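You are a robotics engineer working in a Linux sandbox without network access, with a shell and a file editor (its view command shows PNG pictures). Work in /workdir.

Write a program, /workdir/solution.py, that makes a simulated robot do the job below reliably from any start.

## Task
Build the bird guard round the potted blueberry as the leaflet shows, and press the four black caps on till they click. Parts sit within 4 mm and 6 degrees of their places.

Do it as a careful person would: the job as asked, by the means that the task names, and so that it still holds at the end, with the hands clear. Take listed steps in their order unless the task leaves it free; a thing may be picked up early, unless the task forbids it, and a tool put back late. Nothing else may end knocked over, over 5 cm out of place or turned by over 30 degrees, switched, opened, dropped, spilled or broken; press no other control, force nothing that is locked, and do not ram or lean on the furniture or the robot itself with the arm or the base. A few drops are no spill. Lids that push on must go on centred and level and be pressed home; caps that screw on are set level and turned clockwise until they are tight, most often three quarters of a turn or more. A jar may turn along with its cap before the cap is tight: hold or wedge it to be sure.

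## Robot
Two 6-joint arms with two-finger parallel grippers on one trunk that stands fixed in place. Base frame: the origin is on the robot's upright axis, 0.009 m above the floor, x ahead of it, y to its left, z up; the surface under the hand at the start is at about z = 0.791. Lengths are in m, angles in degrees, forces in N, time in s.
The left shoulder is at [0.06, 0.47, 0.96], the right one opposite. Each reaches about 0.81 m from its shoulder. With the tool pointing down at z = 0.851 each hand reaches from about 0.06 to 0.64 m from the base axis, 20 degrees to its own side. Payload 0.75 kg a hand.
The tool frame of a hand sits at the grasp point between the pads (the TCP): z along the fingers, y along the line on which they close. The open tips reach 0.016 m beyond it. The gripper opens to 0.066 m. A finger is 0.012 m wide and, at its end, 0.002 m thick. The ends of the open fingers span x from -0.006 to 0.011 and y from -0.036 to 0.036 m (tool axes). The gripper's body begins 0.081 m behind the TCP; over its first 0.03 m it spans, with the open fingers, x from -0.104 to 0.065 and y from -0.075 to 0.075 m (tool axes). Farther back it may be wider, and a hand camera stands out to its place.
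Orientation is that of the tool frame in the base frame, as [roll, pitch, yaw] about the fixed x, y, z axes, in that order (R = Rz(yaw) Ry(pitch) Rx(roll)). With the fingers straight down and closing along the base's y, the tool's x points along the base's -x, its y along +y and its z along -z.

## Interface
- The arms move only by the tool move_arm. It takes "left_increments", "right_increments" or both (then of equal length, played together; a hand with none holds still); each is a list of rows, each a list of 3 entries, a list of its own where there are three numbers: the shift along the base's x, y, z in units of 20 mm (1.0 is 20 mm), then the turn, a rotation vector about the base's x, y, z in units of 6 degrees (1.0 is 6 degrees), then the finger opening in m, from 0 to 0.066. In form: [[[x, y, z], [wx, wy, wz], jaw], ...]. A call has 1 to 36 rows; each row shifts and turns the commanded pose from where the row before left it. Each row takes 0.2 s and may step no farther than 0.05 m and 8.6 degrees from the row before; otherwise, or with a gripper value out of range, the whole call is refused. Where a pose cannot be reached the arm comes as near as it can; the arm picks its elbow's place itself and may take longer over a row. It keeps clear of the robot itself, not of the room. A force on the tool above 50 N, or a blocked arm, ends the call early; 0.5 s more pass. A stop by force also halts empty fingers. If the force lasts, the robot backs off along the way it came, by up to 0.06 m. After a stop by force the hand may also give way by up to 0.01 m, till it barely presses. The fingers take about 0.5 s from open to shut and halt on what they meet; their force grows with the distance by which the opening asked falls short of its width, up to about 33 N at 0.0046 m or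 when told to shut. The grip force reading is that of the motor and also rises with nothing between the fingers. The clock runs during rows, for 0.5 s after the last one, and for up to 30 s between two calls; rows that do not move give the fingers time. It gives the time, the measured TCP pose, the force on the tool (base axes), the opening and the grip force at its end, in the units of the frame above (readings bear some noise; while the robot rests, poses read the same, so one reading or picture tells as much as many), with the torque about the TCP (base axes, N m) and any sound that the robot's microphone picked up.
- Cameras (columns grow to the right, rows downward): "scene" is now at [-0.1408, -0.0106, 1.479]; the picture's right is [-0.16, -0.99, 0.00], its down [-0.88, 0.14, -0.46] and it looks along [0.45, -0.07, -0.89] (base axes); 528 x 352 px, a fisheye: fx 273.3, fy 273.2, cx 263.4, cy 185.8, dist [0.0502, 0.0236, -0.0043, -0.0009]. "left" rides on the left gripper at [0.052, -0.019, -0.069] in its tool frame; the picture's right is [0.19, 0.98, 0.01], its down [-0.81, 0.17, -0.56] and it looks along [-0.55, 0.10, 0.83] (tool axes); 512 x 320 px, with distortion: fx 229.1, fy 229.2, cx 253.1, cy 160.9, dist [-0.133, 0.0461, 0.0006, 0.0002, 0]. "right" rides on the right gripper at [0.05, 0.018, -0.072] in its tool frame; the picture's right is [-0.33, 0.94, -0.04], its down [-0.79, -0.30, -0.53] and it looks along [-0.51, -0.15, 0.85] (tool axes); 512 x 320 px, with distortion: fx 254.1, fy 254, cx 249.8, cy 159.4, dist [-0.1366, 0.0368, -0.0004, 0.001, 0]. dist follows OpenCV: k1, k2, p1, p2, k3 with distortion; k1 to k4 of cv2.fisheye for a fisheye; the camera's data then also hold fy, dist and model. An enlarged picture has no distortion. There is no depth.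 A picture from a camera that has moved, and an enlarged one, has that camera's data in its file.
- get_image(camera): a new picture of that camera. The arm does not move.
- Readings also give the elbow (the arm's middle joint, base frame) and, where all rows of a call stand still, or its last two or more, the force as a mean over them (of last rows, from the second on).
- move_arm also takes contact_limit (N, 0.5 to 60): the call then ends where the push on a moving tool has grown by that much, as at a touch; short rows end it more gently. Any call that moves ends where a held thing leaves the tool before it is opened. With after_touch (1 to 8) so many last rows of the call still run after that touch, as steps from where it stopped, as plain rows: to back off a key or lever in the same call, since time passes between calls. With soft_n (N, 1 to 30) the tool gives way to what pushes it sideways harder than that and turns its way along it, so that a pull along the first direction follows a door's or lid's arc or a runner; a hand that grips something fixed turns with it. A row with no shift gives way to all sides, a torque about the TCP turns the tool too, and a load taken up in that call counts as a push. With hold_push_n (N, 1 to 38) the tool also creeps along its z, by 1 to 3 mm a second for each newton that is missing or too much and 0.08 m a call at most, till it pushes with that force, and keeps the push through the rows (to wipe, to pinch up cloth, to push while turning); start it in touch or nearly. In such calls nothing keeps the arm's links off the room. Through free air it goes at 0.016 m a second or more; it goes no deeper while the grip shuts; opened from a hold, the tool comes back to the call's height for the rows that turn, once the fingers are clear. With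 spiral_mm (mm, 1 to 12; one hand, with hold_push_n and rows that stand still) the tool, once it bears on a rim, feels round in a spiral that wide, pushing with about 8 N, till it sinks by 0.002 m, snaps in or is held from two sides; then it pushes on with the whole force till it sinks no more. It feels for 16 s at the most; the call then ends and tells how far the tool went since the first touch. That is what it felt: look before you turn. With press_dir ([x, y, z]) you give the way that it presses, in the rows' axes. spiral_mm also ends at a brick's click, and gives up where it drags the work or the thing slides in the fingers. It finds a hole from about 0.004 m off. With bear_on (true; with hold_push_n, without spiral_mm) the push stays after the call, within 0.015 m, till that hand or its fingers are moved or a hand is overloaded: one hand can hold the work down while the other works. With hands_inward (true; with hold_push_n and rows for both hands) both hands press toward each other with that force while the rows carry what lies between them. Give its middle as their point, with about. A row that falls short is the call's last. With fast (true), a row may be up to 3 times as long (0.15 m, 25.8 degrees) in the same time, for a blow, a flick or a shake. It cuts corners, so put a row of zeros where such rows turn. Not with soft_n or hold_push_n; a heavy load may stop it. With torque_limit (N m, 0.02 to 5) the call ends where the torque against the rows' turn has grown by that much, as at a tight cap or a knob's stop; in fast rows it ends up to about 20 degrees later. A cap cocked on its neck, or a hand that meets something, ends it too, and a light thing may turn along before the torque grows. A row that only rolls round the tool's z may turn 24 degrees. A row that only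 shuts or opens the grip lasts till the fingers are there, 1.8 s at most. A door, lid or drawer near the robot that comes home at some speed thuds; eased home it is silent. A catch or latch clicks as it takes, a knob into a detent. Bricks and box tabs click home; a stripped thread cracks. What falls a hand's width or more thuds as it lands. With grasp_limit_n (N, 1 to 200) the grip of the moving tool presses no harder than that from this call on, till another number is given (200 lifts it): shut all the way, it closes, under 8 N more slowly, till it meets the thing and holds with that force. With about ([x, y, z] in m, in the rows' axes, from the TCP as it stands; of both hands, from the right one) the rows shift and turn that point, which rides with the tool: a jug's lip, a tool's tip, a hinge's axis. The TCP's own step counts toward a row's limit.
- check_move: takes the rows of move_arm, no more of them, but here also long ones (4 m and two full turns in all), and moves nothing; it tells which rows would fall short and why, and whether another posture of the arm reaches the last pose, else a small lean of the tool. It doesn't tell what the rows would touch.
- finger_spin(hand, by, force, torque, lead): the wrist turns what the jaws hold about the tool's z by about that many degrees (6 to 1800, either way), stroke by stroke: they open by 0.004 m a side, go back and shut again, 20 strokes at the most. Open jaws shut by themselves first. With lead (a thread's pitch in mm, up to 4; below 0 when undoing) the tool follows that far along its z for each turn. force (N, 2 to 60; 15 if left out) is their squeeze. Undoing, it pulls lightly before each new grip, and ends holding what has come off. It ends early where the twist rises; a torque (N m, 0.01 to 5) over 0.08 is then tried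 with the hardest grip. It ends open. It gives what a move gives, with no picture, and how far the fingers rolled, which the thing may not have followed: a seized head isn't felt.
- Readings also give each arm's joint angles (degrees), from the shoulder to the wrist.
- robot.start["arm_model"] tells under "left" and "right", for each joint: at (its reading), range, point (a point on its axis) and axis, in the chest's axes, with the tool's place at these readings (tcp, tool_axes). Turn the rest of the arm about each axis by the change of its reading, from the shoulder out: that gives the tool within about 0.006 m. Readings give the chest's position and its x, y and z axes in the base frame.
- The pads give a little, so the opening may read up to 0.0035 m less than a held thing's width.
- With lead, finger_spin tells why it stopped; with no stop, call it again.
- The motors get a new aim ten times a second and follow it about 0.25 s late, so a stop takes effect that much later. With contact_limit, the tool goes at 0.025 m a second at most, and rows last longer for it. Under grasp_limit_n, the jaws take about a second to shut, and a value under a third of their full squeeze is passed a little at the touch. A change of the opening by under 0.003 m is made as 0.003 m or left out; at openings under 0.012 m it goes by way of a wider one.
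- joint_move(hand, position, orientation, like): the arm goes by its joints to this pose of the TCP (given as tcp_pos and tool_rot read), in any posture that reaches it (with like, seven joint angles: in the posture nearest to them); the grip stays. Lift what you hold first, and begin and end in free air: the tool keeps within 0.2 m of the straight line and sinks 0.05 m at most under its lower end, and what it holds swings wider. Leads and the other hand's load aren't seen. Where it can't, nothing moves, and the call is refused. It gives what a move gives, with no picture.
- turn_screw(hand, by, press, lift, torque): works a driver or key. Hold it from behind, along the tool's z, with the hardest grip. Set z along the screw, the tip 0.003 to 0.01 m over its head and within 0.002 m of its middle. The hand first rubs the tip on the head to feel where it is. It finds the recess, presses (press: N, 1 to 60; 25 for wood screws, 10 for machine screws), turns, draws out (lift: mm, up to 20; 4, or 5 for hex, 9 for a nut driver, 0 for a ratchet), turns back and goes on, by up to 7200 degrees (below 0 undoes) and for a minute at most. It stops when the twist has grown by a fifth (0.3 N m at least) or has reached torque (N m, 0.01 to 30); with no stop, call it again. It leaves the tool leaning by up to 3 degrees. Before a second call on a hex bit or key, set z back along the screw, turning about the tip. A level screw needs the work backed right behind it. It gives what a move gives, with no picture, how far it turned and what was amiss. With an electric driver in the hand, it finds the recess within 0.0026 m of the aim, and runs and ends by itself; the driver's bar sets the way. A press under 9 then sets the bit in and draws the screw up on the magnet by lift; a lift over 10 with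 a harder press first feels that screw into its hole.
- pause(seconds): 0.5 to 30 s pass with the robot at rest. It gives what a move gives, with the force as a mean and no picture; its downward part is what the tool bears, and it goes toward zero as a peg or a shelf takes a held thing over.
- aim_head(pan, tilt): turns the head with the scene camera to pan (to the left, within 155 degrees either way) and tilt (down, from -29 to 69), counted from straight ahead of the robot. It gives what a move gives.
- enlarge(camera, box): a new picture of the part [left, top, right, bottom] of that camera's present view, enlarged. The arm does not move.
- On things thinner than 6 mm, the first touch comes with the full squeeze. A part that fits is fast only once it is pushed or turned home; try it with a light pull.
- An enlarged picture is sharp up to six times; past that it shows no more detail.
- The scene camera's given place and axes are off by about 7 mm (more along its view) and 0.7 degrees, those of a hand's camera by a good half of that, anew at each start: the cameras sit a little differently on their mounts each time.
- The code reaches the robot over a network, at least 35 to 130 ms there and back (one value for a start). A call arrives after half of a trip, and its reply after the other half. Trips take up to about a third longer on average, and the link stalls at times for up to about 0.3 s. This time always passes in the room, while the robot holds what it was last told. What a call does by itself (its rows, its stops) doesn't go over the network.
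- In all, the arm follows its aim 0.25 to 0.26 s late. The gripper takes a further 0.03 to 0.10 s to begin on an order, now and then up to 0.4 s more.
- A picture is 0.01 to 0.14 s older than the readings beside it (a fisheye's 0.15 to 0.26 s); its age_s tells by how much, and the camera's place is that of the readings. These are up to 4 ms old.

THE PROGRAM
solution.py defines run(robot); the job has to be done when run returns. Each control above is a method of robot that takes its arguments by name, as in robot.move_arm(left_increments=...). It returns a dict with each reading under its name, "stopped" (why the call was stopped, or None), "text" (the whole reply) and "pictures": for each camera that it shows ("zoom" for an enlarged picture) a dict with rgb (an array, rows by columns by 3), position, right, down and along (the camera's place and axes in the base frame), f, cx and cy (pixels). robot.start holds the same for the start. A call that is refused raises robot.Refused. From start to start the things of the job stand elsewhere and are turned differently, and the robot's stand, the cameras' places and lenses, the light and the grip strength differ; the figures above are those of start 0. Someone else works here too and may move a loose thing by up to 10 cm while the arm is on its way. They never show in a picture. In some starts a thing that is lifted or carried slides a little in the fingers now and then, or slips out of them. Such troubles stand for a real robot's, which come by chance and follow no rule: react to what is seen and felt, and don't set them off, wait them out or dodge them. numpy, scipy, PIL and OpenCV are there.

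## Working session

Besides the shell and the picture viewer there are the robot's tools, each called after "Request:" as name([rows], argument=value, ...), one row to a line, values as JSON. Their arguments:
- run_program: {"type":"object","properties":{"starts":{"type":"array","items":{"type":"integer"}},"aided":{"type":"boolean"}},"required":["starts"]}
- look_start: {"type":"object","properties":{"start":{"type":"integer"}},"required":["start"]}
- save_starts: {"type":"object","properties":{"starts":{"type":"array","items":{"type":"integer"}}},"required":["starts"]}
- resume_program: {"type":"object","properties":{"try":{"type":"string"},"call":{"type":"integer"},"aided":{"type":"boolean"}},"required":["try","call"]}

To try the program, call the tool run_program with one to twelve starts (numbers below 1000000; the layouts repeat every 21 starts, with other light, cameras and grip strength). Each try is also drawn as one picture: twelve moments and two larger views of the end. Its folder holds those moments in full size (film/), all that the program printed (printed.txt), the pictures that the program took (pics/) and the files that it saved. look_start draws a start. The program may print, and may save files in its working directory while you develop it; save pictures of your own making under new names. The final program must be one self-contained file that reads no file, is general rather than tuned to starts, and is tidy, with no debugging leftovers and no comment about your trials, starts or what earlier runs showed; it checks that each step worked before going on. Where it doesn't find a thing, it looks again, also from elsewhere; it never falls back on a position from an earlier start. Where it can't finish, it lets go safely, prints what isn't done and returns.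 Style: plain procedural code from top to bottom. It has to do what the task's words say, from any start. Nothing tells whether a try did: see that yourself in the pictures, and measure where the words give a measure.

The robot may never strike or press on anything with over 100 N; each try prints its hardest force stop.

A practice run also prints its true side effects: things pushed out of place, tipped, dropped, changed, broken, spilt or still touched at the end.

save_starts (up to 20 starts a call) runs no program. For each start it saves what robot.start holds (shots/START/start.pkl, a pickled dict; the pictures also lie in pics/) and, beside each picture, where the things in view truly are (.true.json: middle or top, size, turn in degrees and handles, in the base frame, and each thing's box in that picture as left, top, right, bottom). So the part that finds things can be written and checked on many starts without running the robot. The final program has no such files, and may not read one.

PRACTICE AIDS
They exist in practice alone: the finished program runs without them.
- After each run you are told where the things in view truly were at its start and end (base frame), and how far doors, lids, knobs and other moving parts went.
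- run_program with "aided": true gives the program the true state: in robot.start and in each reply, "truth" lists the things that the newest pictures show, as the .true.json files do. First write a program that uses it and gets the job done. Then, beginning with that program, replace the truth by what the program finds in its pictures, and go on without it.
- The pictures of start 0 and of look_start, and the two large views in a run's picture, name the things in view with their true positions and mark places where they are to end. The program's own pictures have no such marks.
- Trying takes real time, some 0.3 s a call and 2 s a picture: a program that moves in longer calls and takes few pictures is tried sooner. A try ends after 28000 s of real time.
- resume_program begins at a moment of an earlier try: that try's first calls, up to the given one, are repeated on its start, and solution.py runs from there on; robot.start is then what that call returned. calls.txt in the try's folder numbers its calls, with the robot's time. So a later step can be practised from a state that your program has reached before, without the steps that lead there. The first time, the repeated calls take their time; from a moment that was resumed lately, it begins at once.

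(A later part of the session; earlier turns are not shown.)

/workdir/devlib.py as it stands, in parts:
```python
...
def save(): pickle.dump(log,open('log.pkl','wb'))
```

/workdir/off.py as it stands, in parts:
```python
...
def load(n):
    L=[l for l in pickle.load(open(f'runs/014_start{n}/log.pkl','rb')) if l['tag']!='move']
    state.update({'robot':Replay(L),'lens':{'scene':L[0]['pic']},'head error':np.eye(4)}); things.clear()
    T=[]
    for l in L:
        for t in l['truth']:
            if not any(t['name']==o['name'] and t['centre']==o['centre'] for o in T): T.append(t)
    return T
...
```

View /workdir/v/check162.png

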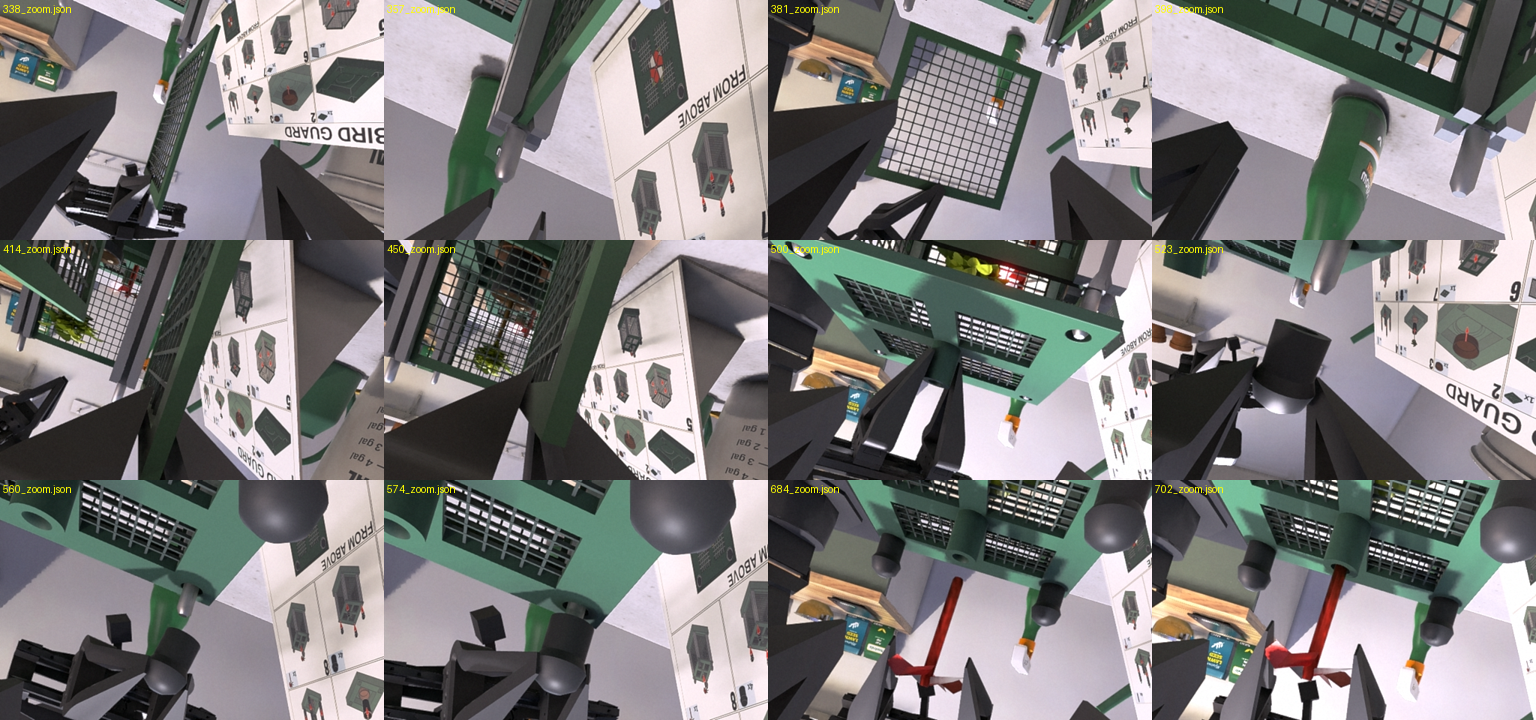

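```bash
cd /workdir && ls runs/046_start162/pics | grep -c true; python3 - <<'EOF'
import json,glob,numpy as np
from PIL import Image,ImageDraw
out=[]
for f in sorted(glob.glob('runs/046_start162/pics/*_left.json')):
    j=json.load(open(f)); n=int(f.split('/')[-1][:3])
    if n>510:
        p=np.array(j['position']); d=np.array([0.445,-0.02,0.91])-p
        al=np.array(j.get('along')); c=al@d/np.linalg.norm(d)
        if p[1]>0.1 and c>0.75: out.append((n,f,p.round(2),round(c,2)))
print(out)
ims=['runs/046_start162/pics/450_zoom.png']+[o[1].replace('.json','.png') for o in out[-3:]]
W=Image.new('RGB',(2*768,2*480))
for i,f in enumerate(ims):
    im=Image.open(f).convert('RGB').rotate(180).resize((768,480),Image.LANCZOS); ImageDraw.Draw(im).text((3,3),f.split('/')[-1],fill='yellow'); W.paste(im,(i%2*768,i//2*480))
W.save('v/check162b.png')
EOF
```

```text
0
[]
```

View /workdir/v/check162b.png

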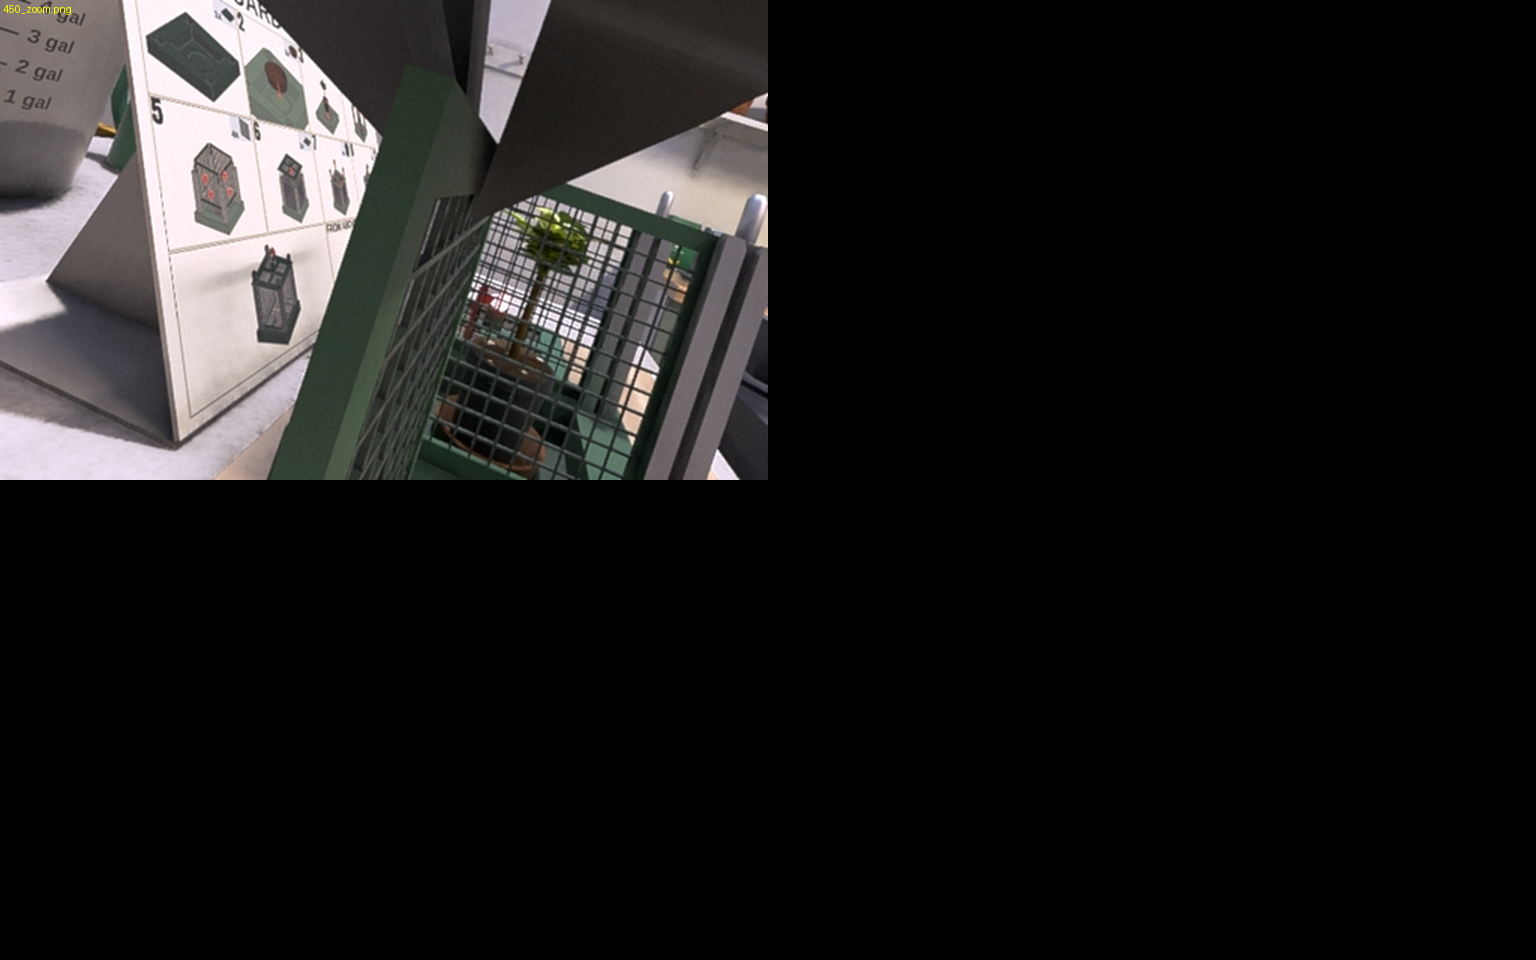

